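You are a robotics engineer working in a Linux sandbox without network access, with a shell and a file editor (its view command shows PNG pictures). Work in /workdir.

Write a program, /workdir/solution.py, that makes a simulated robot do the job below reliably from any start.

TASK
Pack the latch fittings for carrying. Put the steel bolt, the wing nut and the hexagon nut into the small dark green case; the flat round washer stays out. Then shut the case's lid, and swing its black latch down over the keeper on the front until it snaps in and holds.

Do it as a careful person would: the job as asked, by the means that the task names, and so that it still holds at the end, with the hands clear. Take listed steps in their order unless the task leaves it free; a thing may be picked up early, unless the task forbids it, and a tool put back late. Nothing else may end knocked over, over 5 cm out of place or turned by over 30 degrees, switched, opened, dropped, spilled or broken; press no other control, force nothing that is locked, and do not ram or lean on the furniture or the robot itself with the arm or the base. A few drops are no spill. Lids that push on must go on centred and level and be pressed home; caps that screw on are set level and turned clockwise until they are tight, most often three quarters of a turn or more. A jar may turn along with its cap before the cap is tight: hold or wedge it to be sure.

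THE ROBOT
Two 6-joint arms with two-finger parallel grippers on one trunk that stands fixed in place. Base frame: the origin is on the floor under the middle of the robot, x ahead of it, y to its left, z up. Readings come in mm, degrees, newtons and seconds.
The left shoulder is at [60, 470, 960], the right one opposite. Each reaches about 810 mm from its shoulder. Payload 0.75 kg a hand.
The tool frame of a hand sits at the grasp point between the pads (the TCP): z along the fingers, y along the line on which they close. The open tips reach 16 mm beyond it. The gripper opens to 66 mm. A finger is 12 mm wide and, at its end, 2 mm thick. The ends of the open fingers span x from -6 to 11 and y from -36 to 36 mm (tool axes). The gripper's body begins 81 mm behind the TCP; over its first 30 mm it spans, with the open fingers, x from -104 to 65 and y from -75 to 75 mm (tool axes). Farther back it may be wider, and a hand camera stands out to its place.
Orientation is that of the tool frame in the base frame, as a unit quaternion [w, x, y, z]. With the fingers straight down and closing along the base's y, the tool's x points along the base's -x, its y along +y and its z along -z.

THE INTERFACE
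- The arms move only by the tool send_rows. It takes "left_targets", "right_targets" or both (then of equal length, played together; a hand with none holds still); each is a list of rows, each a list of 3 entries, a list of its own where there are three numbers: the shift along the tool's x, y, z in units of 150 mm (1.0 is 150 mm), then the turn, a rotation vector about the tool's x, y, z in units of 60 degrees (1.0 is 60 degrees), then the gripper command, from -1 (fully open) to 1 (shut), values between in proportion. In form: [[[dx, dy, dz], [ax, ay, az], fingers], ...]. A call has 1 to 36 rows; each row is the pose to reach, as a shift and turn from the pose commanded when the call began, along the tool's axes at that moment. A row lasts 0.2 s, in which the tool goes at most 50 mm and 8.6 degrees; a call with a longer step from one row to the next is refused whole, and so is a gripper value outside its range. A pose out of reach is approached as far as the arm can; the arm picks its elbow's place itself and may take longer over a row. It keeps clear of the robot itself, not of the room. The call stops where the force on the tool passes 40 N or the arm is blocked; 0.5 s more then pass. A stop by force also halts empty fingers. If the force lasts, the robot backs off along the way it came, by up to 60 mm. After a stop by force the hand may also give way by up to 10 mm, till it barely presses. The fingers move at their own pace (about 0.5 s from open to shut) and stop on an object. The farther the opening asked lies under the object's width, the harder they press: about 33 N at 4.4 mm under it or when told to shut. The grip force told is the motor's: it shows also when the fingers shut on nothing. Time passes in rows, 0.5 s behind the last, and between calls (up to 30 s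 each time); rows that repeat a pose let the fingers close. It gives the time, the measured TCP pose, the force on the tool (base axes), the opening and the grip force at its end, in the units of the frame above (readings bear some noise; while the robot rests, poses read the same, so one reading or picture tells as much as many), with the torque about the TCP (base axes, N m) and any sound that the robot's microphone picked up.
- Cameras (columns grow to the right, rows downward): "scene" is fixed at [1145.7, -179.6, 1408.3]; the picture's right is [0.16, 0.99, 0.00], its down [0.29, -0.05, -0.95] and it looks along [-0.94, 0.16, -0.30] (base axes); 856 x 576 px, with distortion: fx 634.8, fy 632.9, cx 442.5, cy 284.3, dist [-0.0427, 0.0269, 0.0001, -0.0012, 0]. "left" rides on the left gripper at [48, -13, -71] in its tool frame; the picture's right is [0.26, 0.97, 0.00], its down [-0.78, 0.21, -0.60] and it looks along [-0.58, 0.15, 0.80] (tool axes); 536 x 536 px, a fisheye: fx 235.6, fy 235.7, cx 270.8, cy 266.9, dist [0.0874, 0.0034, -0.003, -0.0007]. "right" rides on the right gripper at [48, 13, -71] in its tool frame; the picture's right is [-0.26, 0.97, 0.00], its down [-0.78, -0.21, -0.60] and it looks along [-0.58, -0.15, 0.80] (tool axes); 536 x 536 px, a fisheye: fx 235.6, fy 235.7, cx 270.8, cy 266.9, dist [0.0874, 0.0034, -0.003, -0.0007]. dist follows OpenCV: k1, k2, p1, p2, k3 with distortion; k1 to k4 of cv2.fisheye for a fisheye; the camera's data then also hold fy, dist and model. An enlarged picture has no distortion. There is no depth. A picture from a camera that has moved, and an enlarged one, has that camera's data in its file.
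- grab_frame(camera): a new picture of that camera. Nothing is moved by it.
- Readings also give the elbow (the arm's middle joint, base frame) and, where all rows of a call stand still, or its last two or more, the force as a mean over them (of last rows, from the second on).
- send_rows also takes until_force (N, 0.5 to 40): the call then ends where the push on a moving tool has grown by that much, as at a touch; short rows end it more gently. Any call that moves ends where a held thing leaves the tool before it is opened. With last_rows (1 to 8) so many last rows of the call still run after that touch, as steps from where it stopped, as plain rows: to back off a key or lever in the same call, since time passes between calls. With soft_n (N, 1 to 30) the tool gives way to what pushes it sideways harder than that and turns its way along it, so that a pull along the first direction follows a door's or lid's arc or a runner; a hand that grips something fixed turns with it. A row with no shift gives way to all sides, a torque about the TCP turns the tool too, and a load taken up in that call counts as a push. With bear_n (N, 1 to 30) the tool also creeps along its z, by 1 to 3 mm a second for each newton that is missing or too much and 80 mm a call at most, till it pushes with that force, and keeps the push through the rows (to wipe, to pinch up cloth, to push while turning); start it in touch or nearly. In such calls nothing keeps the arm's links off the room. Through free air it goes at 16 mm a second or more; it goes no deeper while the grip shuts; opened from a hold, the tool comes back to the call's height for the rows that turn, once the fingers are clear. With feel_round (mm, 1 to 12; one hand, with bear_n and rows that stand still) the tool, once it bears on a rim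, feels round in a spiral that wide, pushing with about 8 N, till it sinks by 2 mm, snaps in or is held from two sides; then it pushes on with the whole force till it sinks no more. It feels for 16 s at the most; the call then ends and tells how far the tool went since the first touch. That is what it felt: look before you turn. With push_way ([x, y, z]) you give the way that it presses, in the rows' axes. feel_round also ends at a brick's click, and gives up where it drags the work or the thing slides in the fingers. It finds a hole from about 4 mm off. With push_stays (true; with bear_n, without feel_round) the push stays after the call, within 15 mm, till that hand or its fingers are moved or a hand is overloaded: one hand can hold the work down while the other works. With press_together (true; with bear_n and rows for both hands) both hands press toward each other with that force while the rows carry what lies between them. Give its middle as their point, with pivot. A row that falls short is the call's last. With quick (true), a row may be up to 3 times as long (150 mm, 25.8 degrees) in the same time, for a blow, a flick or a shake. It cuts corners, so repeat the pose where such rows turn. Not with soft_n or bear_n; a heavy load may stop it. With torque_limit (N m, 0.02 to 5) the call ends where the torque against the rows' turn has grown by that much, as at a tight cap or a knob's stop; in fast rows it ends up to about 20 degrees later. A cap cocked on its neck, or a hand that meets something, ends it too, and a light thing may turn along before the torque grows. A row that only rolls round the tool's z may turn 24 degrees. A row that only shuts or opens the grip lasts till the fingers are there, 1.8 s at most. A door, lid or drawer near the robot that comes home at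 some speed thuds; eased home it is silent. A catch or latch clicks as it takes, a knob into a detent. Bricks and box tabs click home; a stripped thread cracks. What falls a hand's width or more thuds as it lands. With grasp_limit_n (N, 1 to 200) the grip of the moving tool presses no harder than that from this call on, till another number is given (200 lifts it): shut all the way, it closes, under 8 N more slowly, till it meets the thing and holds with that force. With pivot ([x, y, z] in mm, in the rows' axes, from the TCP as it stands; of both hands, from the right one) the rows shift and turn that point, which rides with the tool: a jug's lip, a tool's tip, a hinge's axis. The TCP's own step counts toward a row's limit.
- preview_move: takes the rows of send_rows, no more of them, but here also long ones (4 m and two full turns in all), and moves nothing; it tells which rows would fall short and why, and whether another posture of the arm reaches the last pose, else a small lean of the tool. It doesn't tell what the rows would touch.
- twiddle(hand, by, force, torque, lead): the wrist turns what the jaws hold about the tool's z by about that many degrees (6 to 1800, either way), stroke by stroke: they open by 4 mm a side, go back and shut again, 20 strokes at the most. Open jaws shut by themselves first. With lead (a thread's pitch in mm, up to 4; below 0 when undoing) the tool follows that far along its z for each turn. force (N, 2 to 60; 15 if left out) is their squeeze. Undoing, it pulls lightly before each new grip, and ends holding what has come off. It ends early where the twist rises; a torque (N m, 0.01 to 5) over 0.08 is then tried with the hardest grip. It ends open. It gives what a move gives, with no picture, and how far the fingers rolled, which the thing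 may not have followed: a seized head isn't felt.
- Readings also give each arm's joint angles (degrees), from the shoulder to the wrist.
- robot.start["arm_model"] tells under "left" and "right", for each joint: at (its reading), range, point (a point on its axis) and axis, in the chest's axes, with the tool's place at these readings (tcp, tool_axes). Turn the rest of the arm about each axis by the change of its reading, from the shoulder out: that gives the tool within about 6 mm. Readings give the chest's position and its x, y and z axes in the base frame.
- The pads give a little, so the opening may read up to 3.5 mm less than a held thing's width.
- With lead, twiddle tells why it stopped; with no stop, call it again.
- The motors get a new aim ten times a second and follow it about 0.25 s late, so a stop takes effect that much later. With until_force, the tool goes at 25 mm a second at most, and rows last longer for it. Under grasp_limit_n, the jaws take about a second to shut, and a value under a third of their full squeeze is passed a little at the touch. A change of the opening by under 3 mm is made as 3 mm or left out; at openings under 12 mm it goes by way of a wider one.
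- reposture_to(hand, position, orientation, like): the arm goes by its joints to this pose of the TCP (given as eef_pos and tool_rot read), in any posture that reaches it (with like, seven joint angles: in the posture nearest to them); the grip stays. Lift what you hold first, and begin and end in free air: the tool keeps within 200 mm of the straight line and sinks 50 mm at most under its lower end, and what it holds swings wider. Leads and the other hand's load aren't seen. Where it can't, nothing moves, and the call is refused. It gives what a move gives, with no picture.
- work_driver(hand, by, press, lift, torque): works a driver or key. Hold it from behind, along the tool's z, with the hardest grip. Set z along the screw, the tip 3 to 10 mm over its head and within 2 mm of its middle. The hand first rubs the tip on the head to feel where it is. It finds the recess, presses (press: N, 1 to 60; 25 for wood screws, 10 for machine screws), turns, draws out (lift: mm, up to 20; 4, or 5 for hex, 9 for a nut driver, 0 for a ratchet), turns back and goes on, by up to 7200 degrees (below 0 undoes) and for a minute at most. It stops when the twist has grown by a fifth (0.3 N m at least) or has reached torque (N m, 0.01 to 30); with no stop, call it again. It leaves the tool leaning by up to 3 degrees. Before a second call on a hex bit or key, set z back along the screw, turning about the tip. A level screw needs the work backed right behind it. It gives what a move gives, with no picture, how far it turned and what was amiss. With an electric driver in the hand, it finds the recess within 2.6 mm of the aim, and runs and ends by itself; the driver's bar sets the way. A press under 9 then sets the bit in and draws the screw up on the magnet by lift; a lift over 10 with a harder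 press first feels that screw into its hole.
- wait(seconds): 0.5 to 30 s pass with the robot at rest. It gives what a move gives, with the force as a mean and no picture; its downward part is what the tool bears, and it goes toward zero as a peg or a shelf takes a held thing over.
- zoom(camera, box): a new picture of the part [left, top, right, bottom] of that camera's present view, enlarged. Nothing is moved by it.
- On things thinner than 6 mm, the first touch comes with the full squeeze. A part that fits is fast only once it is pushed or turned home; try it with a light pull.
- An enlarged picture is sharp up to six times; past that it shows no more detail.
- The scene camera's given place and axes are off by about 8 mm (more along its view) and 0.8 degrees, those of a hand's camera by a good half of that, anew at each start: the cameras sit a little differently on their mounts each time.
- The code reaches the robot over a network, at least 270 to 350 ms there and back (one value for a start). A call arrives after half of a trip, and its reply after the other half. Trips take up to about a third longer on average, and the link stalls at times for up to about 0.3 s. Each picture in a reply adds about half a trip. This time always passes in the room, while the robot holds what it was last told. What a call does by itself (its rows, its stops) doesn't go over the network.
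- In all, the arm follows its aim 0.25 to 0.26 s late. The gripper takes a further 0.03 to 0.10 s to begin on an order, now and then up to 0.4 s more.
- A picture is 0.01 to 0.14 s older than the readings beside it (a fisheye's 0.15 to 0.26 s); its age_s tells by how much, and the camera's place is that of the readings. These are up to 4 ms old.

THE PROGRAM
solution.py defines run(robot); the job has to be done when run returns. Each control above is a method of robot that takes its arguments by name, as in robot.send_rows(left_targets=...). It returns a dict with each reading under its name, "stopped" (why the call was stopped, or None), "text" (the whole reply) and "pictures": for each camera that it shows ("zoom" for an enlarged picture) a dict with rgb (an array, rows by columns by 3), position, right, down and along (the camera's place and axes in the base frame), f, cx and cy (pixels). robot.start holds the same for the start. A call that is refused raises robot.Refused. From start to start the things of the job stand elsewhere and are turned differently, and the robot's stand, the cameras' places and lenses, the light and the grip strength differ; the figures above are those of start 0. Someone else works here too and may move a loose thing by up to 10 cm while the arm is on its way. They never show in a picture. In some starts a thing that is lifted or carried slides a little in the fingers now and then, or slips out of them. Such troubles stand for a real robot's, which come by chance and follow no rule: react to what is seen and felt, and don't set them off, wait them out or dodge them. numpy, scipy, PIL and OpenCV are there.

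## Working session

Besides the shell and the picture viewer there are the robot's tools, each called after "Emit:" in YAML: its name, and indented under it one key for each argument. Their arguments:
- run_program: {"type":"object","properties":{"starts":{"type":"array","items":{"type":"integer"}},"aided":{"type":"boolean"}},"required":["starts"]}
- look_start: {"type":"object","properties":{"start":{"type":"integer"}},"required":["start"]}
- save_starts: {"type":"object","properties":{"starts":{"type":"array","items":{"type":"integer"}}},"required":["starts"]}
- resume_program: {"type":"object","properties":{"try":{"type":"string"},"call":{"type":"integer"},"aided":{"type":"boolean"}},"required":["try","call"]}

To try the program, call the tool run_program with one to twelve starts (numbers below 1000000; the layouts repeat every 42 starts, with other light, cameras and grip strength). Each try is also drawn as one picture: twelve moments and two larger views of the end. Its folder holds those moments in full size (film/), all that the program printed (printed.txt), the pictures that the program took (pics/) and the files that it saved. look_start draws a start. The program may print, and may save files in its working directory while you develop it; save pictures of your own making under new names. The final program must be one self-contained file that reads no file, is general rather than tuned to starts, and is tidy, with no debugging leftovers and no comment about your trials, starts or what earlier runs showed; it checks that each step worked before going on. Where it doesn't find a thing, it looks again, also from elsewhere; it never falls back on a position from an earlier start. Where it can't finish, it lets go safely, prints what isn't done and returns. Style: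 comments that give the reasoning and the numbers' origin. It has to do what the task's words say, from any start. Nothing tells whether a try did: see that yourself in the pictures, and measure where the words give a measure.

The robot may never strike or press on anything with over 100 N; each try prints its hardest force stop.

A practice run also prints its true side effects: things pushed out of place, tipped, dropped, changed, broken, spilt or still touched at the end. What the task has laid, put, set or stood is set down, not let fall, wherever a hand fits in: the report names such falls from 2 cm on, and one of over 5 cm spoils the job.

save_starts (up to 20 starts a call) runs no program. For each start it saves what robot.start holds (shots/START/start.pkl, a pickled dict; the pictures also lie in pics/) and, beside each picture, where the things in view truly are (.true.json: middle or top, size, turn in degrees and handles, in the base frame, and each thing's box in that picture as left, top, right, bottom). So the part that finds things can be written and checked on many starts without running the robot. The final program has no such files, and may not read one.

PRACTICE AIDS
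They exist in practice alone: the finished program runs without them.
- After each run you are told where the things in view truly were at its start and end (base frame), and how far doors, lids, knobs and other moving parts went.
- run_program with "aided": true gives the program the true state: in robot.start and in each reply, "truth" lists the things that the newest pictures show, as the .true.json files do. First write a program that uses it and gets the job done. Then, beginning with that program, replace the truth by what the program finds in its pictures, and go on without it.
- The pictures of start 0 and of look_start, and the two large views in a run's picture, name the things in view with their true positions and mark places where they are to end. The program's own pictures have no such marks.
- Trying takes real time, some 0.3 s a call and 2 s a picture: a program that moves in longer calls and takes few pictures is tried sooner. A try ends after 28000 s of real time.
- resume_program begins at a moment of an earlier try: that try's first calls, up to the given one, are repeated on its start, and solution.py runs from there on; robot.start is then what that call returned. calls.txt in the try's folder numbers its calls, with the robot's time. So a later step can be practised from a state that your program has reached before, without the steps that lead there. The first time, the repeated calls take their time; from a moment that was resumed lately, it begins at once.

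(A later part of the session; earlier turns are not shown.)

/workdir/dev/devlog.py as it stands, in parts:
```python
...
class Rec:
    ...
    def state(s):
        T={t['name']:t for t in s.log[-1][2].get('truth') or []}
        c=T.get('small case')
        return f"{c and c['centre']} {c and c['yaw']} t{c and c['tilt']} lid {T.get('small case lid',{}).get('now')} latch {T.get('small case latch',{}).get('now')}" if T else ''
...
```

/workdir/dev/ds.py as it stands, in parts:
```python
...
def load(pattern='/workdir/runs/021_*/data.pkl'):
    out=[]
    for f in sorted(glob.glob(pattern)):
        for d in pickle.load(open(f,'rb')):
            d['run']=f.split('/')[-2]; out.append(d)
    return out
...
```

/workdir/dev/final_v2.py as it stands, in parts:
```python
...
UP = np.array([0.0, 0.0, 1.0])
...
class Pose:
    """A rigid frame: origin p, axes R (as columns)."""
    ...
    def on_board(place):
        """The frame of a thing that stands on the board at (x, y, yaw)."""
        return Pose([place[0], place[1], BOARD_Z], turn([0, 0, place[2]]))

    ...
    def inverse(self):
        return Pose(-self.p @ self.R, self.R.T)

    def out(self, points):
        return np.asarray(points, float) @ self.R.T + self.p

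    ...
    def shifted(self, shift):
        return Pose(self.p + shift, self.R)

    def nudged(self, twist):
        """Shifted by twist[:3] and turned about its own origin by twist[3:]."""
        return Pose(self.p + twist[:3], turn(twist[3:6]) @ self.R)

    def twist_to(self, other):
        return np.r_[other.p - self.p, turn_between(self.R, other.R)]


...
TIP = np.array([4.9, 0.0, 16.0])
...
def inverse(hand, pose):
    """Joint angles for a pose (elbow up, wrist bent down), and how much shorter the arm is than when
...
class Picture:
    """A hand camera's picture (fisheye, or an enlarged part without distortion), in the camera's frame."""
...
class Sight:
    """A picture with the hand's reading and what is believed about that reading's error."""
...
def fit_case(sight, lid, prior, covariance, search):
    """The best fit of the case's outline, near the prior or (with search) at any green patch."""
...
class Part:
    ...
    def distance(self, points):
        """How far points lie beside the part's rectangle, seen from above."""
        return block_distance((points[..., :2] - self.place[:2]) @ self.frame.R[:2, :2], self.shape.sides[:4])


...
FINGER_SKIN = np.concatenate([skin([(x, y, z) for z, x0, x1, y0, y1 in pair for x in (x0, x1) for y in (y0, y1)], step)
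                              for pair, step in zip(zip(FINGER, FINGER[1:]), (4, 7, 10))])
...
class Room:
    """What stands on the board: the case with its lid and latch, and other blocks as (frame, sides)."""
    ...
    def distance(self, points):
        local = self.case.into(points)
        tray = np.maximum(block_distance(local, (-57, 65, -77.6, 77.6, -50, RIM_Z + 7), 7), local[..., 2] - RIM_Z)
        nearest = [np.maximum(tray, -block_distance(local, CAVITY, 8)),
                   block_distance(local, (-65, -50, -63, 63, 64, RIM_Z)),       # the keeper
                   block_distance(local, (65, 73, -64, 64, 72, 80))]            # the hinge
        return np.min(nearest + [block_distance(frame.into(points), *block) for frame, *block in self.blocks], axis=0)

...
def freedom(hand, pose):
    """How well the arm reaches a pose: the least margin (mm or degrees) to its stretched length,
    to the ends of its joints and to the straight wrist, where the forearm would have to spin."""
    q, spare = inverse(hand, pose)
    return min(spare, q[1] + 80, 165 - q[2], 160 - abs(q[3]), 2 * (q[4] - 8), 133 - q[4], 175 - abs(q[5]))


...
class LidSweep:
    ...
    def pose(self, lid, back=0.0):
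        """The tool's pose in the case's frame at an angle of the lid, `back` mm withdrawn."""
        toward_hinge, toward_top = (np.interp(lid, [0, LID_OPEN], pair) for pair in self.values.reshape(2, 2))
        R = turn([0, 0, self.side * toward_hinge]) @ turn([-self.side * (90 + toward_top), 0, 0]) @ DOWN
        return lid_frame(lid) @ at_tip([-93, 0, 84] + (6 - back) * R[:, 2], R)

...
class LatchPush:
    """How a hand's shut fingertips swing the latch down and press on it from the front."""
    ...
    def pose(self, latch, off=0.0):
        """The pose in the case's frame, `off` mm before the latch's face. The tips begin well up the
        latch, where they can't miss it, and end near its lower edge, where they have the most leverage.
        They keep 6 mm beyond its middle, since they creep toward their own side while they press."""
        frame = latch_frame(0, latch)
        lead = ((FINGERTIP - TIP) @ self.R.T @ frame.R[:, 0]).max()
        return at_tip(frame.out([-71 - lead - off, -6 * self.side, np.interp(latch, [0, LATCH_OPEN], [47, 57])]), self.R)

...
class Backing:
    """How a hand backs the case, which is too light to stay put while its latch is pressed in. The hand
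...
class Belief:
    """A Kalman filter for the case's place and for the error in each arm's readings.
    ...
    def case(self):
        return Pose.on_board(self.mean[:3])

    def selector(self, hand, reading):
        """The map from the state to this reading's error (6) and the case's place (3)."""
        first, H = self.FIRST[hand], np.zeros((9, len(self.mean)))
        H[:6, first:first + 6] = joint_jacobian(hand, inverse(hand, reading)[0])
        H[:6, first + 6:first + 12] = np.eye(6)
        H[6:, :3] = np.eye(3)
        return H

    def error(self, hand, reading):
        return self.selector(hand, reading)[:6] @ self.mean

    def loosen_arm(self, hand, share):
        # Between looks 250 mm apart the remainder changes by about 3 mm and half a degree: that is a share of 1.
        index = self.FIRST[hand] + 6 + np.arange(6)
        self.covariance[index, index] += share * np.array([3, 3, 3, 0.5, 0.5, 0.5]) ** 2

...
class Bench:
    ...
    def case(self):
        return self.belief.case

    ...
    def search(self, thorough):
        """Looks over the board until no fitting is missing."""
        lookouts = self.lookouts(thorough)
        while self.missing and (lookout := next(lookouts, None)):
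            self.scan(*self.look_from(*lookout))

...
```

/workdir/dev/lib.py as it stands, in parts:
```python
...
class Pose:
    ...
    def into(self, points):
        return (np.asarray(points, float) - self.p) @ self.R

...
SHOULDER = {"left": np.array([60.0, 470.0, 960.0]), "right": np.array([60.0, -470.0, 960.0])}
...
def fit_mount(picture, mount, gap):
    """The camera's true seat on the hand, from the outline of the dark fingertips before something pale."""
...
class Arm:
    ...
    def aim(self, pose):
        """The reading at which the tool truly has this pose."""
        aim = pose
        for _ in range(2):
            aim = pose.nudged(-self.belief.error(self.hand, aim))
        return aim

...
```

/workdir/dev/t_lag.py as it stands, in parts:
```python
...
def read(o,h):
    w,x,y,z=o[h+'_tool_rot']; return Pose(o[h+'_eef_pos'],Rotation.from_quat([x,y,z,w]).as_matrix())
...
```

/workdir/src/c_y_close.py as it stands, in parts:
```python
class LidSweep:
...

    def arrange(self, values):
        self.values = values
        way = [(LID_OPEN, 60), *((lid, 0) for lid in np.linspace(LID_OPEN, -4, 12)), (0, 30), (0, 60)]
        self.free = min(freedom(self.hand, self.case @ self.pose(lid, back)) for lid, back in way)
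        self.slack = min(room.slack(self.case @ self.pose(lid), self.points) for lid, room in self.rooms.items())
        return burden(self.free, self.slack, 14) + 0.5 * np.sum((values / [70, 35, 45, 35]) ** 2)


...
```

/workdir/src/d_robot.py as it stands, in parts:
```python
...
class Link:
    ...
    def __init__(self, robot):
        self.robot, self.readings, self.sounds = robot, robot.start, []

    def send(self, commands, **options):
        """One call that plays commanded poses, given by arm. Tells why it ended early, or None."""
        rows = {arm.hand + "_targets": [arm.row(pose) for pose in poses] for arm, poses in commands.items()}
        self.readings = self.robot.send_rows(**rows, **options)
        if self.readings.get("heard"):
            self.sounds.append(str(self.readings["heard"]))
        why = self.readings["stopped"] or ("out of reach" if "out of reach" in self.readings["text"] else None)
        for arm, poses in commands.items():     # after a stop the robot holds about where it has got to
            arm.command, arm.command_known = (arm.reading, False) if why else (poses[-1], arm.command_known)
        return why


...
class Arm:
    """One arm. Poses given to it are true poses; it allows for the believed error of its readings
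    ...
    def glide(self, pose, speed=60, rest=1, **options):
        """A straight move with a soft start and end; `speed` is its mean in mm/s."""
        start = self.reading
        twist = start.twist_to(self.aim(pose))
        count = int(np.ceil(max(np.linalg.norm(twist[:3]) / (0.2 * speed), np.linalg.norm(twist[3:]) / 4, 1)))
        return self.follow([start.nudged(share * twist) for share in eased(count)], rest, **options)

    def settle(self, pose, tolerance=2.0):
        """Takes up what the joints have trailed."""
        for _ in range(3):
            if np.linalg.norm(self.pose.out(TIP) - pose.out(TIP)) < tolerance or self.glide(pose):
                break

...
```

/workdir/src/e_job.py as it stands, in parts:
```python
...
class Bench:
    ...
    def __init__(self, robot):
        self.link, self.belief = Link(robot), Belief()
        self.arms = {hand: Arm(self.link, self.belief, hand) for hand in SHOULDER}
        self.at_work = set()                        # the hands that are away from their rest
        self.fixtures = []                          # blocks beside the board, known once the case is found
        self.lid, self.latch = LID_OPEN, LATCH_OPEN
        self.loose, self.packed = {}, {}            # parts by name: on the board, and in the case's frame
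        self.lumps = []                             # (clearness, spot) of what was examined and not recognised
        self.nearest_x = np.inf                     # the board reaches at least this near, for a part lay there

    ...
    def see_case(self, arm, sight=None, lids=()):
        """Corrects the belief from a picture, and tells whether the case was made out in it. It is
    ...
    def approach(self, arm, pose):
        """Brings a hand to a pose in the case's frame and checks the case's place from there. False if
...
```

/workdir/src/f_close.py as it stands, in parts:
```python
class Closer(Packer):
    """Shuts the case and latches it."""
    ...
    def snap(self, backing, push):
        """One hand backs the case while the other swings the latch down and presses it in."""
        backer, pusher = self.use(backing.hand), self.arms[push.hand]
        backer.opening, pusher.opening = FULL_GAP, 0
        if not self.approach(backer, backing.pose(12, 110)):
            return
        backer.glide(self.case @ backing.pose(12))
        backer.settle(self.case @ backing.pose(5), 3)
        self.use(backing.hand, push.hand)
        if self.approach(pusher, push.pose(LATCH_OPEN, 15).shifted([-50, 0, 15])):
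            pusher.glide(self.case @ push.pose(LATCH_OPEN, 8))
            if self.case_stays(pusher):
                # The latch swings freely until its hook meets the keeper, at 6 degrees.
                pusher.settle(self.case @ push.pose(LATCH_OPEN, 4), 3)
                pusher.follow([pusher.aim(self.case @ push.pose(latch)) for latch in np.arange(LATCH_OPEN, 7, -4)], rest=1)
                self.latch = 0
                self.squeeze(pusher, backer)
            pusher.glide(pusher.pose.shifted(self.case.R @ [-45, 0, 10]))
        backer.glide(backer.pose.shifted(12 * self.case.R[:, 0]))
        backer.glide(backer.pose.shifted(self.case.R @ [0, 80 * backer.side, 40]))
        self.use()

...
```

```bash
cd /workdir && cat > dev/t_back.py <<'E'
import pickle, json, sys, glob, re, os
exec(open(sys.argv[1] if len(sys.argv)>1 else 'dev/final_v2.py').read())
np.set_printoptions(linewidth=200, suppress=True, precision=1)
def reading(o,h):
    w,x,y,z=o[h+'_tool_rot']; return Pose(o[h+'_eef_pos'],Rotation.from_quat([x,y,z,w]).as_matrix())
for d in sorted(glob.glob('runs/0[4-6]*_start*')):
    if not os.path.exists(d+'/snaps.pkl') or not os.path.exists(d+'/notes.txt'): continue
    m=re.search(r'\[(\d+) p\d+\] latch (\w+)',open(d+'/notes.txt').read())
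    if not m: continue
    log=pickle.load(open(d+'/log.pkl','rb')); snaps=pickle.load(open(d+'/snaps.pkl','rb'))
    i,h=int(m[1]),m[2]
    if i not in snaps: continue
    k=next((j for j in range(i+1,len(log)) if log[j][0]=='grab_frame'),None)
    if k is None or k not in snaps or k+1>=len(log) or log[k+1][0]!='send_rows': continue
    B=Belief(); B.mean=np.array(snaps[i]['mean']); b=Backing(h,B.case)
    B.mean=np.array(snaps[k]['mean']); case=B.case
    r0=reading(log[k-1][2],h); r1=reading(log[k+1][2],h)
    p0=case.inverse()@r0.nudged(B.error(h,r0)); p1=case.inverse()@r1.nudged(B.error(h,r1))
    room=Room(Pose.on_board([0,0,0]),0,0); O=Pose.on_board([0,0,0])
    def clear(a,c):
        tw=a.twist_to(c); n=len(FINGER_SKIN)
        D=np.array([room.distance((O@a.nudged(tw*s)).out(b.points)) for s in np.linspace(0,1,23)])
        return np.array([D[:,:n].min(),D[:,n:2*n].min(),D[:,2*n:].min()])
    print(d[5:],h[0],'upz',np.round(b.touch.R[2,1],2),'off0',p0.out(TIP)-b.pose(12,110).out(TIP),'off1',p1.out(TIP)-b.pose(12).out(TIP),'plan',clear(b.pose(12,110),b.pose(12)),'real',clear(p0,p1))
E
timeout 560 python dev/t_back.py
```

```text
056_start105 r upz 0.77 off0 [6.8 3.8 1.1] off1 [ 1.3 -0.3  0.5] plan [ 7.3  8.8 14.7] real [ 7.7 11.  15.3]
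056_start106 r upz 0.88 off0 [ 3.1 -0.4  1.5] off1 [ 1.  -0.5  1.1] plan [ 8.1  8.1 14.5] real [ 9.1  8.8 15.4]
056_start122 r upz 0.86 off0 [4.3 1.  3.5] off1 [ 1.   0.  -0.7] plan [ 8.5 12.2 15.9] real [ 7.8 13.2 16. ]
056_start139 r upz 0.89 off0 [ 1.7 -4.9  3.6] off1 [ 0.6  0.8 -1.9] plan [ 8.5 12.  11.5] real [ 6.6 12.6 10.4]
056_start181 r upz 0.87 off0 [ 1.7 -3.8  4. ] off1 [ 1.3  0.3 -0.8] plan [ 8.1 11.3 11.2] real [ 7.3 10.8 11. ]
056_start223 r upz 0.89 off0 [ 0.2 -2.6  0.8] off1 [-0.2 -0.7  0.4] plan [ 8.5 12.  11.5] real [ 8.9 12.  12.1]
056_start84 l upz -0.88 off0 [ 4.9  1.5 -1. ] off1 [1.8 0.1 1.1] plan [ 4.1  8.1 20.7] real [ 8.1  9.1 22. ]
056_start85 r upz 0.87 off0 [ 0.7 -5.4 -6.3] off1 [ 0.3 -0.7 -1.3] plan [ 8.2 12.1 12.6] real [ 6.9 12.4 13.1]
056_start87 r upz 0.87 off0 [ 4.4 -1.   0.2] off1 [ 3.1 -0.5  0.7] plan [ 8.2 12.1 12.4] real [ 8.8 15.3 13.6]
056_start88 r upz 0.87 off0 [ 3.7 -0.2  0.3] off1 [ 2.  -0.6  1.3] plan [ 8.2 12.  11.7] real [ 9.4 13.2 12.6]
056_start93 r upz 0.88 off0 [ 5.8 -2.9  4. ] off1 [ 0.7 -0.6 -1. ] plan [ 8.1  4.8 13.6] real [ 6.8  8.7 14. ]
056_start97 r upz 0.89 off0 [ 2.6 -0.7  1.9] off1 [1.2 0.1 0.6] plan [ 8.6 12.1 11.4] real [ 9.2 12.6 11.6]
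057_start1021 r upz 0.88 off0 [ 0.5 -2.2  3.3] off1 [-0.4 -0.2 -2. ] plan [ 8.1  4.7 16. ] real [ 6.   4.8 15.5]
057_start223 r upz 0.88 off0 [ 2.3 -1.3  3.5] off1 [-0.2 -0.4 -0.1] plan [ 8.1  6.7 16.1] real [ 7.9  6.7 16.4]
057_start265 r upz 0.88 off0 [ 0.8 -3.2  1.9] off1 [ 1.3 -0.5  0.2] plan [ 8.1  4.9 16.4] real [ 8.1  5.9 17.5]
057_start307 r upz 0.88 off0 [ 0.3  0.4 -0.9] off1 [ 0.3 -1.1 -1.2] plan [ 8.1  6.7 16.1] real [ 6.9  7.8 16.8]
057_start349 r upz 0.88 off0 [-0.  -1.1  1.6] off1 [-0.1  0.7 -1.4] plan [ 8.1  4.9 16.2] real [ 6.6  4.7 15.1]
057_start97 r upz 0.88 off0 [3.1 0.3 3.4] off1 [-0.2 -0.1 -1.6] plan [ 8.1  6.7 16.1] real [ 6.4  7.2 15.5]
060_start3030 r upz 0.88 off0 [ 0.9 -1.3  0.6] off1 [ 0.3 -0.1 -2.3] plan [ 8.1 12.1 11.7] real [ 5.7 12.5 11.1]
```

```bash
cd /workdir && cat > dev/t_3030.py <<'E'
import pickle, json, sys
exec(open('dev/final_v2.py').read())
np.set_printoptions(linewidth=200, suppress=True, precision=1)
snaps=pickle.load(open('runs/060_start3030/snaps.pkl','rb'))
def reading(p,q):
    w,x,y,z=q; return Pose(p,Rotation.from_quat([x,y,z,w]).as_matrix())
r0=reading([479.1,-78.2,1015.0],[0.068,-0.225,0.71,0.664]); r1=reading([492.4,24.5,1002.0],[0.073,-0.235,0.708,0.662])
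j=json.load(open('runs/059_start3030/pics/138_right.json')); j['rgb']=cv2.imread('runs/059_start3030/pics/138_right.png')[...,::-1]
S=snaps[96]; B=Belief(); B.mean=np.array(S['mean']); B.covariance=np.array(S['cov']); B.loosen_arm('right',1)
H=B.selector('right',r0); mount=Pose(*S['arms']['right']['mount'])
s=Sight(Picture(j),r0,mount,66,H[:6]@B.mean,H[:6]@B.covariance@H[:6].T)
f=fit_case(s,0,H@B.mean,H@B.covariance@H.T,False); print(f.found,f.seen,f.surprise,f.params,H@B.mean)
case=Pose.on_board(f.params[6:]); b=Backing('right',case)
p0=case.inverse()@r0.nudged(f.params[:6]); p1=case.inverse()@r1.nudged(f.params[:6])
print('start off',p0.out(TIP)-b.pose(12,110).out(TIP),'end off',p1.out(TIP)-b.pose(12).out(TIP))
O=Pose.on_board([0,0,0]); room=Room(O,0,0); n=len(FINGER_SKIN)
def clear(b,a,c):
    tw=a.twist_to(c); D=np.array([room.distance((O@a.nudged(tw*s)).out(b.points)) for s in np.linspace(0,1,23)])
    return np.array([D[:,:n].min(),D[:,n:2*n].min(),D[:,2*n:].min()])
print('clear',clear(b,p0,p1))
print()
rows=[]
for place in [(421,49,-8),(342,99,-4),(527,-88,-5),(515,81,4),(429,144,0),(435,0,0),(464,-75,-5),(530,0,8),(350,-100,8),(540,120,-8),(400,-140,0)]:
    case=Pose.on_board(place)
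    b,p=min([(Backing(h,case),LatchPush(o,case)) for h,o in (('left','right'),('right','left'))],key=lambda x:x[0].cost+x[1].cost)
    out=[place,b.hand[0],round(b.free)]
    for off,lift in ((12,0),(12,6),(15,8),(18,10)):
        a,c=b.pose(off,110).shifted(lift*UP),b.pose(off).shifted(lift*UP)
        out+=[clear(b,a,c)[:2],round(freedom(b.hand,case@c))]
    print(*out)
E
timeout 560 python dev/t_3030.py
```

```text
126 157 1.3124019404354756 [  7.3  -0.1  -5.   -1.5  -2.   -1.4 428.3  48.   -7.7] [  5.2  -0.5  -3.9  -0.9  -3.1  -1.  427.7  46.9  -7.8]
start off [ -0.2   1.1 -11.6] end off [ -0.8   0.5 -10.4]
clear [-2.2 11.1 10.2]

(421, 49, -8) r 42 [ 8.1 12.1] 44 [14.1  7.2] 43 [16.1  8.1] 41 [18.1 10.2] 38
(342, 99, -4) r 48 [8.1 8.8] 50 [14.1  4.8] 49 [16.1  7.1] 47 [18.1 10.1] 44
(527, -88, -5) r 31 [7.7 8.2] 29 [13.7  4.5] 28 [15.7  7.4] 25 [17.7 10.4] 22
(515, 81, 4) l 32 [11.   8.1] 30 [ 6.2 14.1] 29 [ 7.7 16.1] 26 [10.3 18.1] 23
(429, 144, 0) l 39 [12.  8.] 44 [ 9.6 14. ] 44 [ 9.7 16. ] 44 [11.1 18. ] 44
(435, 0, 0) r 40 [ 8.1 12.1] 39 [14.1  9.5] 39 [16.1  9.7] 36 [18.1 11.1] 33
(464, -75, -5) r 46 [ 8.1 11.8] 47 [14.1  6.9] 46 [16.1  7.9] 43 [18.1 10.2] 40
(530, 0, 8) l 24 [8.6 7. ] 24 [ 4.8 13. ] 23 [ 7.5 15. ] 20 [10.5 17. ] 17
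(350, -100, 8) l 55 [8.6 8.1] 58 [ 4.7 14.1] 57 [ 7.1 16.1] 54 [10.1 18.1] 52
(540, 120, -8) l 10 [8.7 5.2] 8 [ 4.9 11.2] 7 [ 7.2 13.2] 4 [ 9.6 15.2] 0
(400, -140, 0) r 39 [8. 4.] 45 [14.  4.] 45 [16.  7.] 44 [18. 10.] 44
```

```bash
cd /workdir && cat > dev/t_replay.py <<'E'
import pickle, json, sys, glob, os
src=''.join(open(f).read() for f in sorted(glob.glob('src/*.py')))
exec(src)
np.set_printoptions(linewidth=200, suppress=True, precision=1, legacy='1.25')
def note(*a): print('   ',*a)
d=sys.argv[1]+'/pics/'
def pic(n):
    j=json.load(open(d+n+'.json')); j['rgb']=cv2.imread(d+n+'.png')[...,::-1]; return j
class R: pass
r=R(); log=pickle.load(open('runs/060_start3030/log.pkl','rb')); r.start=dict(log[0][2]); r.start['pictures']={h:pic('000_'+h) for h in SHOULDER}
job=Closer(r); told={h:a.mount for h,a in job.arms.items()}; job.link.readings=dict(r.start)
def sight(n,gap=66):
    h=n.split('_')[1]; P=Picture(pic(n)); t=P.told@told[h].inverse(); x,y,z,w=Rotation.from_matrix(t.R).as_quat()
    job.link.readings.update({h+'_eef_pos':t.p,h+'_tool_rot':[w,x,y,z],h+'_finger_gap':gap}); return job.arms[h],job.arms[h].sight(P)
for n in sys.argv[2:]:
    n,*o=n.split(':'); arm,s=sight(n)
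    print(n,'reading',arm.reading.p,'err before',job.belief.error(arm.hand,arm.reading))
    if 'm' in o:
        f=fit_mount(s.picture,arm.mount,66); print('    mount',f.params,f.found,f.seen); arm.mount=arm.mount.nudged(f.params); job.belief.loosen_arm(arm.hand,2); s=arm.sight(s.picture)
    if 's' in o: job.lid=0
    job.see_case(arm,s); print('    err after',job.belief.error(arm.hand,arm.reading),'case',job.case_place)
b=Backing('right',job.case); print('aim0',arm.aim(job.case@b.pose(12,110)).p,'aim1',arm.aim(job.case@b.pose(12)).p, arm.mount.p)
E
python dev/t_replay.py runs/059_start3030 002_right 005_right 017_right:m 021_left 025_left:m 056_left 076_left 094_left 102_left 106_left 115_right 126_left 128_left 134_left:s 138_right; head -12 runs/060_start3030/notes.txt | cut -c1-200; grep mount runs/060_start3030/notes.txt
```

```text
002_right reading [ 316.6 -261.1 1215.6] err before [0. 0. 0. 0. 0. 0.]
    case right 100 [(105.0, 238, 261)] (1, array([  4.7,  -2.6,   6.7,  -0.3,  -2.9,   0.7, -18.5,  40.9,  -8.2]))
    err after [ 4.7 -2.6  6.7 -0.3 -2.9  0.7] case [431.5  40.9  -8.2]
005_right reading [ 313.  -258.7 1210.9] err before [ 4.8 -2.5  6.3 -0.2 -2.9  0.7]
    case right 0 [(105.0, 252, 272)] (0, array([ 0.8,  0.5, -0.6,  0.1, -0. , -0.2,  1.2,  0.7, -0. ]))
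    err after [ 5.6 -2.   5.7 -0.2 -3.   0.6] case [432.7  41.5  -8.2]
017_right reading [ 276.7 -228.  1005.7] err before [ 7.4  1.3  5.1  0.3 -2.9  1.6]
    mount [ 3.   0.6  0.5  0.  -0.4  0. ] 175 182
    case right 0 [(105.0, 208, 238)] (2, array([ 1.2, -1.1, -6.4,  0.5,  0.4,  0.3, -2.7,  4. ,  0.3]))
    err after [ 8.5  0.1 -1.3  0.8 -2.5  1.9] case [430.   45.6  -7.9]
021_left reading [ 317.5  260.7 1214.6] err before [0. 0. 0. 0. 0. 0.]
    case left 0 [(105.0, 294, 323)] (3, array([ 0.7, -0.9,  5.1, -2. ,  1.5,  4.3, -6.5,  3.1,  0.5]))
    err after [ 0.7 -0.9  5.1 -2.   1.5  4.3] case [423.5  48.6  -7.4]
025_left reading [ 279.2  307.9 1008.1] err before [ 1.9 -1.9  5.2 -1.6  1.   4.9]
    mount [-1.  -3.9 -1.4 -0.1 -0.3  0.1] 171 182
    case left 0 [(105.0, 47, 48)] (1, array([-0.2, -0.3, -2.8,  0.6,  0.1,  0.2, -0.2,  0.6, -0. ]))
    case left 25 [(105.0, 50, 50)] (0, array([-0.3,  0.2, -2.1,  0.5, -0.1,  0. ,  2.1, -1.8, -0.6]))
    err after [ 1.9 -1.9  5.2 -1.6  1.   4.9] case [423.5  48.6  -7.4]
056_left reading [ 417.6   69.5 1023.4] err before [ 1.7 -0.8  4.9 -1.1  0.6  4.8]
    case left 0 [(105.0, 125, 188)] (1, array([-0.7,  0.1, -3.9,  0.5, -0.7,  0.3,  1.7, -1. , -0.2]))
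    err after [ 0.9 -0.7  1.  -0.6 -0.1  5.1] case [425.2  47.7  -7.6]
076_left reading [ 420.2   43.  1037.7] err before [ 0.8 -0.6  1.  -1.   0.2  5. ]
    case left 0 [(105.0, 135, 203)] (1, array([ 0.2, -0.1, -0. ,  0. , -0.2,  0. ,  0.2,  0.2, -0.2]))
    err after [ 1.  -0.7  0.9 -0.9 -0.   5. ] case [425.4  47.8  -7.8]
094_left reading [ 428.9   46.3 1033.6] err before [ 1.  -0.7  0.9 -1.1 -0.2  5. ]
    case left 0 [(105.0, 140, 201)] (0, array([-0. ,  0.1, -0.1, -0.1,  0. , -0. ,  0.1, -0.2,  0. ]))
    err after [ 1.  -0.6  0.7 -1.2 -0.2  5. ] case [425.6  47.6  -7.7]
102_left reading [ 402.    94.5 1056.8] err before [ 1.1 -0.7  0.8 -0.4 -0.5  5.1]
    case left 0 [(105.0, 130, 162)] (0, array([ 0.9,  1.4, -0.1, -0.1,  0.1,  0.1, -0.2, -0.1,  0.2]))
    err after [ 1.9  0.6  0.7 -0.5 -0.4  5.2] case [425.3  47.5  -7.6]
106_left reading [ 316.8  259.9 1213.7] err before [ 1.9  0.5  2.  -1.7  0.8  4.8]
    case left 0 [(105.0, 288, 320)] (1, array([-1.2,  0.9, -0.6, -0.2,  0.6, -0.1, -0.5,  0.8,  0.2]))
    err after [ 0.7  1.5  1.4 -1.8  1.4  4.7] case [424.8  48.3  -7.4]
115_right reading [ 315.6 -259.5 1209.4] err before [ 5.6 -0.8 -0.5  0.3 -2.7  1.9]
    case right 0 [(105.0, 233, 255)] (1, array([ 0.1,  2. ,  2.6,  0. , -0.2,  0.1,  0.2, -0.1,  0.1]))
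    err after [ 5.8  1.2  2.1  0.3 -3.   2. ] case [425.   48.2  -7.3]
126_left reading [ 535.1  110.7 1162.7] err before [ 1.1  2.   2.  -0.7  4.8  1.1]
    case left 0 [(105.0, 202, 235)] (1, array([ 2.7, -0.2, -2.7, -0.2, -0.3,  0.7,  1. , -0.8, -0.4]))
    err after [ 3.7  1.8 -0.7 -0.9  4.5  1.7] case [426.   47.4  -7.7]
128_left reading [ 539.7   42.  1150.2] err before [ 3.6  1.8 -0.9 -0.8  4.5  1.7]
    case left 0 [(105.0, 114, 125)] (0, array([ 0.6, -0.5, -0.3,  0. ,  0.1,  0. , -0. ,  0.2, -0.3]))
    err after [ 4.2  1.3 -1.1 -0.8  4.6  1.7] case [426.   47.6  -8. ]
134_left reading [ 320.9  147.2 1025.3] err before [ 5.   0.3 -0.5 -1.   4.4  2.4]
    case left 0 [(0, 146, 222)] (1, array([-0.2, -1.3,  1.8,  0.5,  0.1, -0.3,  0.7, -0. , -0. ]))
    err after [ 4.8 -1.   1.3 -0.5  4.5  2.1] case [426.8  47.5  -8. ]
138_right reading [ 478.8  -78.1 1015.6] err before [ 4.4  0.5 -4.2 -0.9 -3.2 -1.2]
    case right 0 [(0, 127, 157)] (2, array([ 2. ,  0.3, -1.4, -0.7,  1.3, -0.2,  0.7,  1.4,  0.1]))
    err after [ 6.5  0.8 -5.6 -1.6 -1.8 -1.4] case [427.5  48.9  -7.9]
aim0 [ 478.8  -79.9 1025.8] aim1 [ 492.2   22.9 1010.8] [ 52.   13.2 -70.3]
[2 p1] case right 100 [(105.0, 239, 261)] (1, array([  4.8,  -2.4,   6.6,  -0.2,  -3. ,   0.7, -18.3,  41. ,  -8.1]))
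[4 p2] case right 0 [(105.0, 250, 272)] (0, array([ 0.7,  0.5, -0.5,  0.1, -0.1, -0.1,  0.7,  0.9,  0.1]))
[5 p3] examine right [351.  191.5] [('nut', False, 4.2, array([350.3, 186.5,  49.8]), 23)]
[6 p4] examine right [ 390. -191.] [('wing nut', False, 6.5, array([ 387.9, -191. ,  132.6]), 13)]
[7 p5] examine right [ 510.  -120.5] [('washer', False, 6.7, array([ 512.9, -116.7,   -0.9]), 17)]
[8 p6] examine right [558.  37.] []
[9 p7] examine right [387. 214.] []
[10 p8] examine right [ 436.5 -153.5] []
[11 p9] examine right [ 663. -326.] []
[13 p10] mount right [ 3.   0.6  0.6  0.  -0.4  0. ] 174 182
[13 p10] case right 0 [(105.0, 216, 238)] (2, array([ 1.7, -1.6, -6.3,  0.5,  0.4,  0.4, -2.4,  3.4,  0.2]))
[16 p11] case left 0 [(105.0, 296, 323)] (3, array([ 0.7, -1. ,  5.8, -2. ,  1.3,  4.2, -5.3,  3.1,  0.4]))
[13 p10] mount right [ 3.   0.6  0.6  0.  -0.4  0. ] 174 182
[19 p13] mount left [-1.  -3.9 -1.4 -0.1 -0.3  0.1] 172 182
```

```bash
cd /workdir && cat > dev/t_x.py <<'E'
import pickle, numpy as np, glob, os
exec(open('dev/final_v2.py').read())
np.set_printoptions(linewidth=200, suppress=True, precision=1)
log=pickle.load(open('runs/060_start3030/log.pkl','rb')); snaps=pickle.load(open('runs/060_start3030/snaps.pkl','rb'))
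for i,(n,kw,o) in enumerate(log):
    if n=='send_rows' and 'right_targets' in kw and i<101:
        A=snaps[i]['arms']['right']; print(i,len(kw['right_targets']),o['right_eef_pos'],np.array(A['command'][0]),A['command_known'],o['stopped'],[l for l in o['text'].split('\n') if 'reach' in l or 'short' in l])
E
python dev/t_x.py; sed -n 1,20p runs/059_start3030/calls.txt | tr '\n' ';'; sed -n 86,100p runs/059_start3030/calls.txt | tr '\n' ';'; grep -h "REPLY" runs/05[5-7]_*/notes.txt | sed 's/^\[[^]]*\] *//' | cut -c1-110 | sed 's/[0-9.]\+/N/g' | sort | uniq -c | sort -rn | head
```

```text
1 12 [317.0, -261.3, 1215.5] [ 320.4 -258.6 1217.1] True None []
3 3 [313.5, -258.9, 1210.8] [ 315.6 -257.8 1211.3] True None []
12 9 [277.1, -228.2, 1005.5] [ 277.  -226.8 1002.7] True None []
14 13 [292.9, -460.8, 1159.9] [ 289.1 -462.2 1166.7] True None []
76 11 [311.4, -258.4, 1215.6] [ 314.4 -257.4 1217.6] True None []
85 12 [293.5, -465.3, 1159.3] [ 288.6 -464.4 1160.7] True None []
96 24 [479.3, -79.7, 1027.5] [ 481.   -77.7 1030.2] True None []
98 10 [491.9, 23.9, 1007.1] [ 492.1   25.5 1013. ] True None []
99 2 [485.4, 25.2, 1010.9] [ 480.7   24.2 1039.6] True None []
1 3.1 s send_rows;2 3.5 s grab_frame;3 6.0 s send_rows;4 6.3 s grab_frame;5 7.1 s zoom;6 9.4 s zoom;7 11.3 s zoom;8 13.3 s zoom;9 15.3 s zoom;10 17.6 s zoom;11 19.5 s zoom;12 24.0 s send_rows;13 24.3 s grab_frame;14 28.3 s send_rows;15 31.5 s send_rows;16 31.8 s grab_frame;17 32.7 s zoom;18 37.1 s send_rows;19 37.4 s grab_frame;20 43.0 s send_rows;86 232.8 s zoom;87 235.1 s zoom;88 240.1 s send_rows;89 243.1 s send_rows;90 243.5 s grab_frame;91 244.4 s zoom;92 246.6 s zoom;93 248.9 s zoom;94 251.2 s zoom;95 254.1 s zoom;96 256.9 s zoom;97 273.3 s send_rows;98 280.8 s send_rows;99 281.1 s grab_frame;100 283.6 s send_rows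;     18 REPLY None ['heard: click']
      5 REPLY stopped in row N (left hand): the arm was blocked; the commanded pose is now the measured one []
      2 REPLY stopped in row N (left hand): the arm was blocked (hand on something outside); the commanded pose is now
      1 REPLY None ['heard: thud']
```

```bash
cd /workdir && cat > dev/t_x.py <<'E'
import pickle, numpy as np, glob, os
exec(open('dev/final_v2.py').read())
np.set_printoptions(linewidth=200, suppress=True, precision=1)
def reading(o,h):
    w,x,y,z=o[h+'_tool_rot']; return Pose(o[h+'_eef_pos'],Rotation.from_quat([x,y,z,w]).as_matrix())
# the idle arm's lag (command - reading) at its rest, before and after a stop of the other arm
for d in sorted(glob.glob('runs/0[3-6]*_start*')):
    if not os.path.exists(d+'/snaps.pkl'): continue
    log=pickle.load(open(d+'/log.pkl','rb')); snaps=pickle.load(open(d+'/snaps.pkl','rb'))
    if len(log)<90: continue
    stops=[(i,'left' if 'left_targets' in kw else 'right',o['stopped']) for i,(n,kw,o) in enumerate(log) if n=='send_rows' and o['stopped'] and len([k for k in kw if 'targets' in k])==1]
    if not stops or len({s[1] for s in stops})>1: continue
    i0,h,why=stops[0]; o_='left' if h=='right' else 'right'
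    out=[]
    for i,(n,kw,o) in enumerate(log):
        if n=='send_rows' and o_+'_targets' in kw and i in snaps and abs(o[o_+'_eef_pos'][1])>440:
            out.append((('after' if i>i0 else 'before'),Pose(*snaps[i]['arms'][o_]['command']).p-o[o_+'_eef_pos']))
    print(d[5:],h,why[30:70],*[f'{a} {b}' for a,b in out[:5]])
E
timeout 500 python dev/t_x.py | cut -c1-260 | tail -25
```

```text
031_start1 left  the held thing left the tool; the comma before [-2.8 -1.1  6.7] before [-5.2 -0.5  1.6] after [-8.6 -0.5  3.2] after [-10.   -1.1   2.8] after [-8.1 -1.4  3.5]
031_start21 right : the force on the tool passed its limit before [-4.3  1.5  2.4] after [-9.3  1.4  3.6]
033_start24 right  the force on the tool passed its limit  before [-4.6 -0.1  1. ] after [-9.1  1.   2.1] after [-8.6  0.5  1.7] after [-7.2  0.9  7.1] after [-6.5  1.   5.7]
034_start31 left the force on the tool passed its limit a before [ 1.9 -0.6  1.8] after [-1.8 -1.3  3.3] after [-1.8 -0.6  2.9] after [-3.1 -1.3  3.2]
035_start23 left the force on the tool passed its limit a before [-3.4 -1.6  6.9] after [-5.   0.1  2.8] after [-5.1  0.5  1.8] after [-5.1 -0.2  1.4]
```

```bash
cd /workdir && cat > solution.py <<'E'
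import numpy as np
def run(robot):
    def rows(*zs, x=0): return [[[x * (z != 0), 0, z / 150], [0, 0, 0], -1] for z in zs]
    def cycle(tag):
        r = robot.send_rows(right_targets=rows(15, 30, 45, 45, 30, 15, 0, 0))
        print(tag, r["right_eef_pos"], r["stopped"])
    cycle("first"); cycle("second")
    for k in range(3):
        r = robot.send_rows(left_targets=rows(5, 10, 15, 20, 25, 30) if k % 2 == 0 else rows(-5, -10, -15, -20, -25, -30), until_force=0.5)
        print("left:", r["stopped"], "| right", r["right_eef_pos"])
        cycle("after stop"); cycle("again")
E
```

```text
(no output)
```

Emit:
run_program:
  starts: [3030]
  aided: true

```text
start 3030: the program ran to its end; ended at 23 s after 11 calls; force stops 0; side effects: none; picture: runs/063_start3030/film.png
truly, at the start (base frame, mm): bolt middle [398.0, 203.0, 930.0], turned 134.0 degrees; small case middle [421.0, 49.0, 958.0], turned -98.0 degrees; wing nut middle [378.0, -183.0, 931.0], turned -48.0 degrees; nut middle [340.0, 192.0, 925.0], turned 52.0 degrees; small case lid middle [523.0, 34.0, 1054.0], turned to 105.0 degrees (shut 0.0, open 105.0); small case latch middle [541.0, 31.0, 1139.0], turned to 80.0 degrees (shut 0.0, open 80.0); glue spreader middle [575.0, 655.0, 1021.0], turned -65.0 degrees; used sanding disc middle [535.0, 505.0, 851.0], turned -90.0 degrees; grinder pad middle [535.0, 505.0, 844.0], turned to 0.0 degrees (shut 0.0, open 360.0); cut-off glue bottle middle [575.0, 655.0, 885.0], turned -90.0 degrees
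truly, at the end (base frame, mm): bolt middle [398.0, 203.0, 930.0], turned 134.0 degrees; small case middle [421.0, 49.0, 958.0], turned -98.0 degrees; wing nut middle [378.0, -183.0, 931.0], turned -48.0 degrees; nut middle [340.0, 192.0, 925.0], turned 52.0 degrees; small case lid middle [523.0, 34.0, 1054.0], turned to 105.0 degrees (shut 0.0, open 105.0); small case latch middle [541.0, 31.0, 1139.0], turned to 80.0 degrees (shut 0.0, open 80.0); glue spreader middle [575.0, 655.0, 1021.0], turned -65.0 degrees; used sanding disc middle [535.0, 505.0, 851.0], turned -90.0 degrees; grinder pad middle [535.0, 505.0, 844.0], turned to 0.0 degrees (shut 0.0, open 360.0); cut-off glue bottle middle [575.0, 655.0, 885.0], turned -90.0 degrees
truly, parts that move: small case lid turns from 0 (shut) to 105 (open) degrees: 105 at the start, 105 to 105 on the way, 105 at the end; small case latch turns from 0 (shut) to 80 (open) degrees: 80 at the start, 80 to 80 on the way, 80 at the end; grinder pad turns from 0 (shut) to 360 (open) degrees: 0 at the start, 0 to 0 on the way, 0 at the end
first [297.3, -469.5, 1157.8] None
second [297.5, -469.9, 1158.2] None
left: stopped in row 2 (left hand): the force on the tool changed by as much as was asked; the commanded pose now lies on the row's line, as far along as the tool got | right [297.5, -469.9, 1158.3]
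after stop [295.5, -470.5, 1157.2] None
again [293.9, -470.1, 1157.3] None
left: stopped in row 2 (left hand): the force on the tool changed by as much as was asked; the commanded pose now lies on the row's line, as far along as the tool got | right [293.9, -470.1, 1157.3]
after stop [292.7, -470.8, 1156.6] None
again [291.9, -470.9, 1156.6] None
left: stopped in row 2 (left hand): the force on the tool changed by as much as was asked; the commanded pose now lies on the row's line, as far along as the tool got | right [292.0, -470.9, 1156.7]
after stop [289.7, -470.7, 1155.9] None
again [289.9, -471.6, 1156.6] None
```

```bash
cd /workdir && cp dev/final_v2.py solution.py
```

```text
(no output)
```

```bash
cd /workdir && python - <<'E'
def sub(f,a,b):
    s=open(f).read(); assert s.count(a)==1,(f,a); open(f,'w').write(s.replace(a,b))
sub('src/d_robot.py','''        self.robot, self.readings, self.sounds = robot, robot.start, []
''','''        self.robot, self.readings, self.sounds, self.arms = robot, robot.start, [], {}
''')
sub('src/d_robot.py','''        for arm, poses in commands.items():     # after a stop the robot holds about where it has got to
            arm.command, arm.command_known = (arm.reading, False) if why else (poses[-1], arm.command_known)
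''','''        for arm in self.arms.values():      # after a stop the robot holds both arms about where they have got to
            if arm in commands:
                arm.command, arm.command_known = (arm.reading, False) if why else (commands[arm][-1], arm.command_known)
            elif self.readings["stopped"]:
                arm.command = arm.reading
''')
sub('src/e_job.py','''        self.arms = {hand: Arm(self.link, self.belief, hand) for hand in SHOULDER}
''','''        self.arms = self.link.arms = {hand: Arm(self.link, self.belief, hand) for hand in SHOULDER}
''')
sub('src/f_close.py','''        if not self.approach(backer, backing.pose(12, 110)):
            return
        backer.glide(self.case @ backing.pose(12))
''','''        if not self.approach(backer, backing.way_in(110)):
            return
        backer.settle(self.case @ backing.way_in(110), 3)
        note("  way in", self.case.into(backer.pose.out(TIP)) - backing.way_in(110).out(TIP))
        backer.glide(self.case @ backing.way_in(0))
        note("  behind", self.case.into(backer.pose.out(TIP)) - backing.way_in(0).out(TIP), REC.state())
''')
sub('src/c_y_close.py','''    def arrange(self, values):
        hook, tilt, roll, aside, height = values
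''','''    def way_in(self, back):
        """A pose on the way in. The upper finger ends some 8 mm over the lid, which is less than the arm
        can sag, so it passes twice as high; the lower one keeps farther back meanwhile, clear of the hinge."""
        return self.pose(15, back).shifted(8 * UP)

    def arrange(self, values):
        hook, tilt, roll, aside, height = values
''')
E
dev/build.sh dev/devlog.py dev/full.py && cat > dev/t_x.py <<'E'
import glob
exec(''.join(open(f).read() for f in sorted(glob.glob('src/*.py'))))
np.set_printoptions(linewidth=200, suppress=True, precision=1)
O=Pose.on_board([0,0,0]); room=Room(O,0,0); n=len(FINGER_SKIN)
def clear(b,a,c):
    tw=a.twist_to(c); D=np.array([room.distance((O@a.nudged(tw*s)).out(b.points)) for s in np.linspace(0,1,23)])
    return np.array([D[:,:n].min(),D[:,n:2*n].min(),D[:,2*n:].min()])
for place in [(421,49,-8),(342,99,-4),(527,-88,-5),(515,81,4),(429,144,0),(530,0,8),(350,-100,8),(540,120,-8),(400,-140,0)]:
    case=Pose.on_board(place)
    b,p=min([(Backing(h,case),LatchPush(o,case)) for h,o in (('left','right'),('right','left'))],key=lambda x:x[0].cost+x[1].cost)
    print(place,b.hand,'in',clear(b,b.way_in(110),b.way_in(0)),'down',clear(b,b.way_in(0),b.pose(5)),'end',clear(b,b.pose(5),b.pose(5)),round(freedom(b.hand,case@b.way_in(0))),round(freedom(b.hand,case@b.way_in(110))))
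E
python dev/t_x.py; cat dev/verdict.py | head -30
```

```text
(421, 49, -8) right in [16.1  8.1 15.8] down [8.1 5.1 9.5] end [8.1 5.1 9.5] 41 58
(342, 99, -4) right in [16.1  7.1 17.1] down [8.1 5.1 9.2] end [8.1 5.1 9.2] 47 62
(527, -88, -5) right in [15.7  7.4 12.8] down [ 7.7  5.4 10.4] end [ 7.7  5.4 10.4] 25 45
(515, 81, 4) left in [ 7.7 16.1 13.6] down [ 5.3  8.1 10.7] end [ 5.3  8.1 10.7] 26 44
(429, 144, 0) left in [ 9.7 16.  13.7] down [5. 8. 9.] end [5. 8. 9.] 44 33
(530, 0, 8) left in [ 7.5 15.  22.5] down [ 5.4  7.  20. ] end [ 5.4  7.  20. ] 20 59
(350, -100, 8) left in [ 7.1 16.1 17.6] down [5.1 8.1 9.6] end [5.1 8.1 9.6] 54 66
(540, 120, -8) left in [ 7.2 13.2 32.8] down [ 3.3  5.2 31.5] end [ 3.3  5.2 31.5] 4 -1
(400, -140, 0) right in [16.   7.  15.7] down [8.  5.  9.3] end [8.  5.  9.3] 44 33
import pickle,sys,glob,numpy as np
for d in sorted(glob.glob(f'/workdir/runs/{sys.argv[1]}_*')):
    L=pickle.load(open(d+'/log.pkl','rb')); rel={}; first={}; case=None; maxf=0
    for n,kw,o in L:
        T={t['name']:t for t in o.get('truth') or []}
        for k,t in T.items(): first.setdefault(k,t)
        case=T.get('small case',case)
        for k in ('bolt','wing nut','nut','washer'):
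            if k in T and case:
                a=np.radians(case['yaw']+90); v=np.subtract(T[k]['centre'],case['centre'])
                rel[k]=(int(v[0]*np.cos(a)+v[1]*np.sin(a)),int(-v[0]*np.sin(a)+v[1]*np.cos(a)),int(T[k]['centre'][2]-921))
                if k=='washer': w=np.linalg.norm(np.subtract(T[k]['centre'],first[k]['centre']))
    inside=all(k in rel and abs(rel[k][0])<60 and abs(rel[k][1])<70 and rel[k][2]<30 for k in ('bolt','wing nut','nut'))
    N=open(d+'/notes.txt').read()
    print(d.split('_')[-1],'IN' if inside else 'OUT?',[rel.get(k) for k in ('bolt','wing nut','nut')],'case moved',round(np.linalg.norm(np.subtract(case['centre'],first['small case']['centre']))),round(case['yaw']-first['small case']['yaw']),'washer',round(w),'slides',N.count(' wall '),'drops',N.count('DROPPED'),'sweeps',N.count(' sweep '),'latch',N.count('] latch '),'thud',N.count('thud'),'exam',N.count('examine'),'calls',len(L))
```

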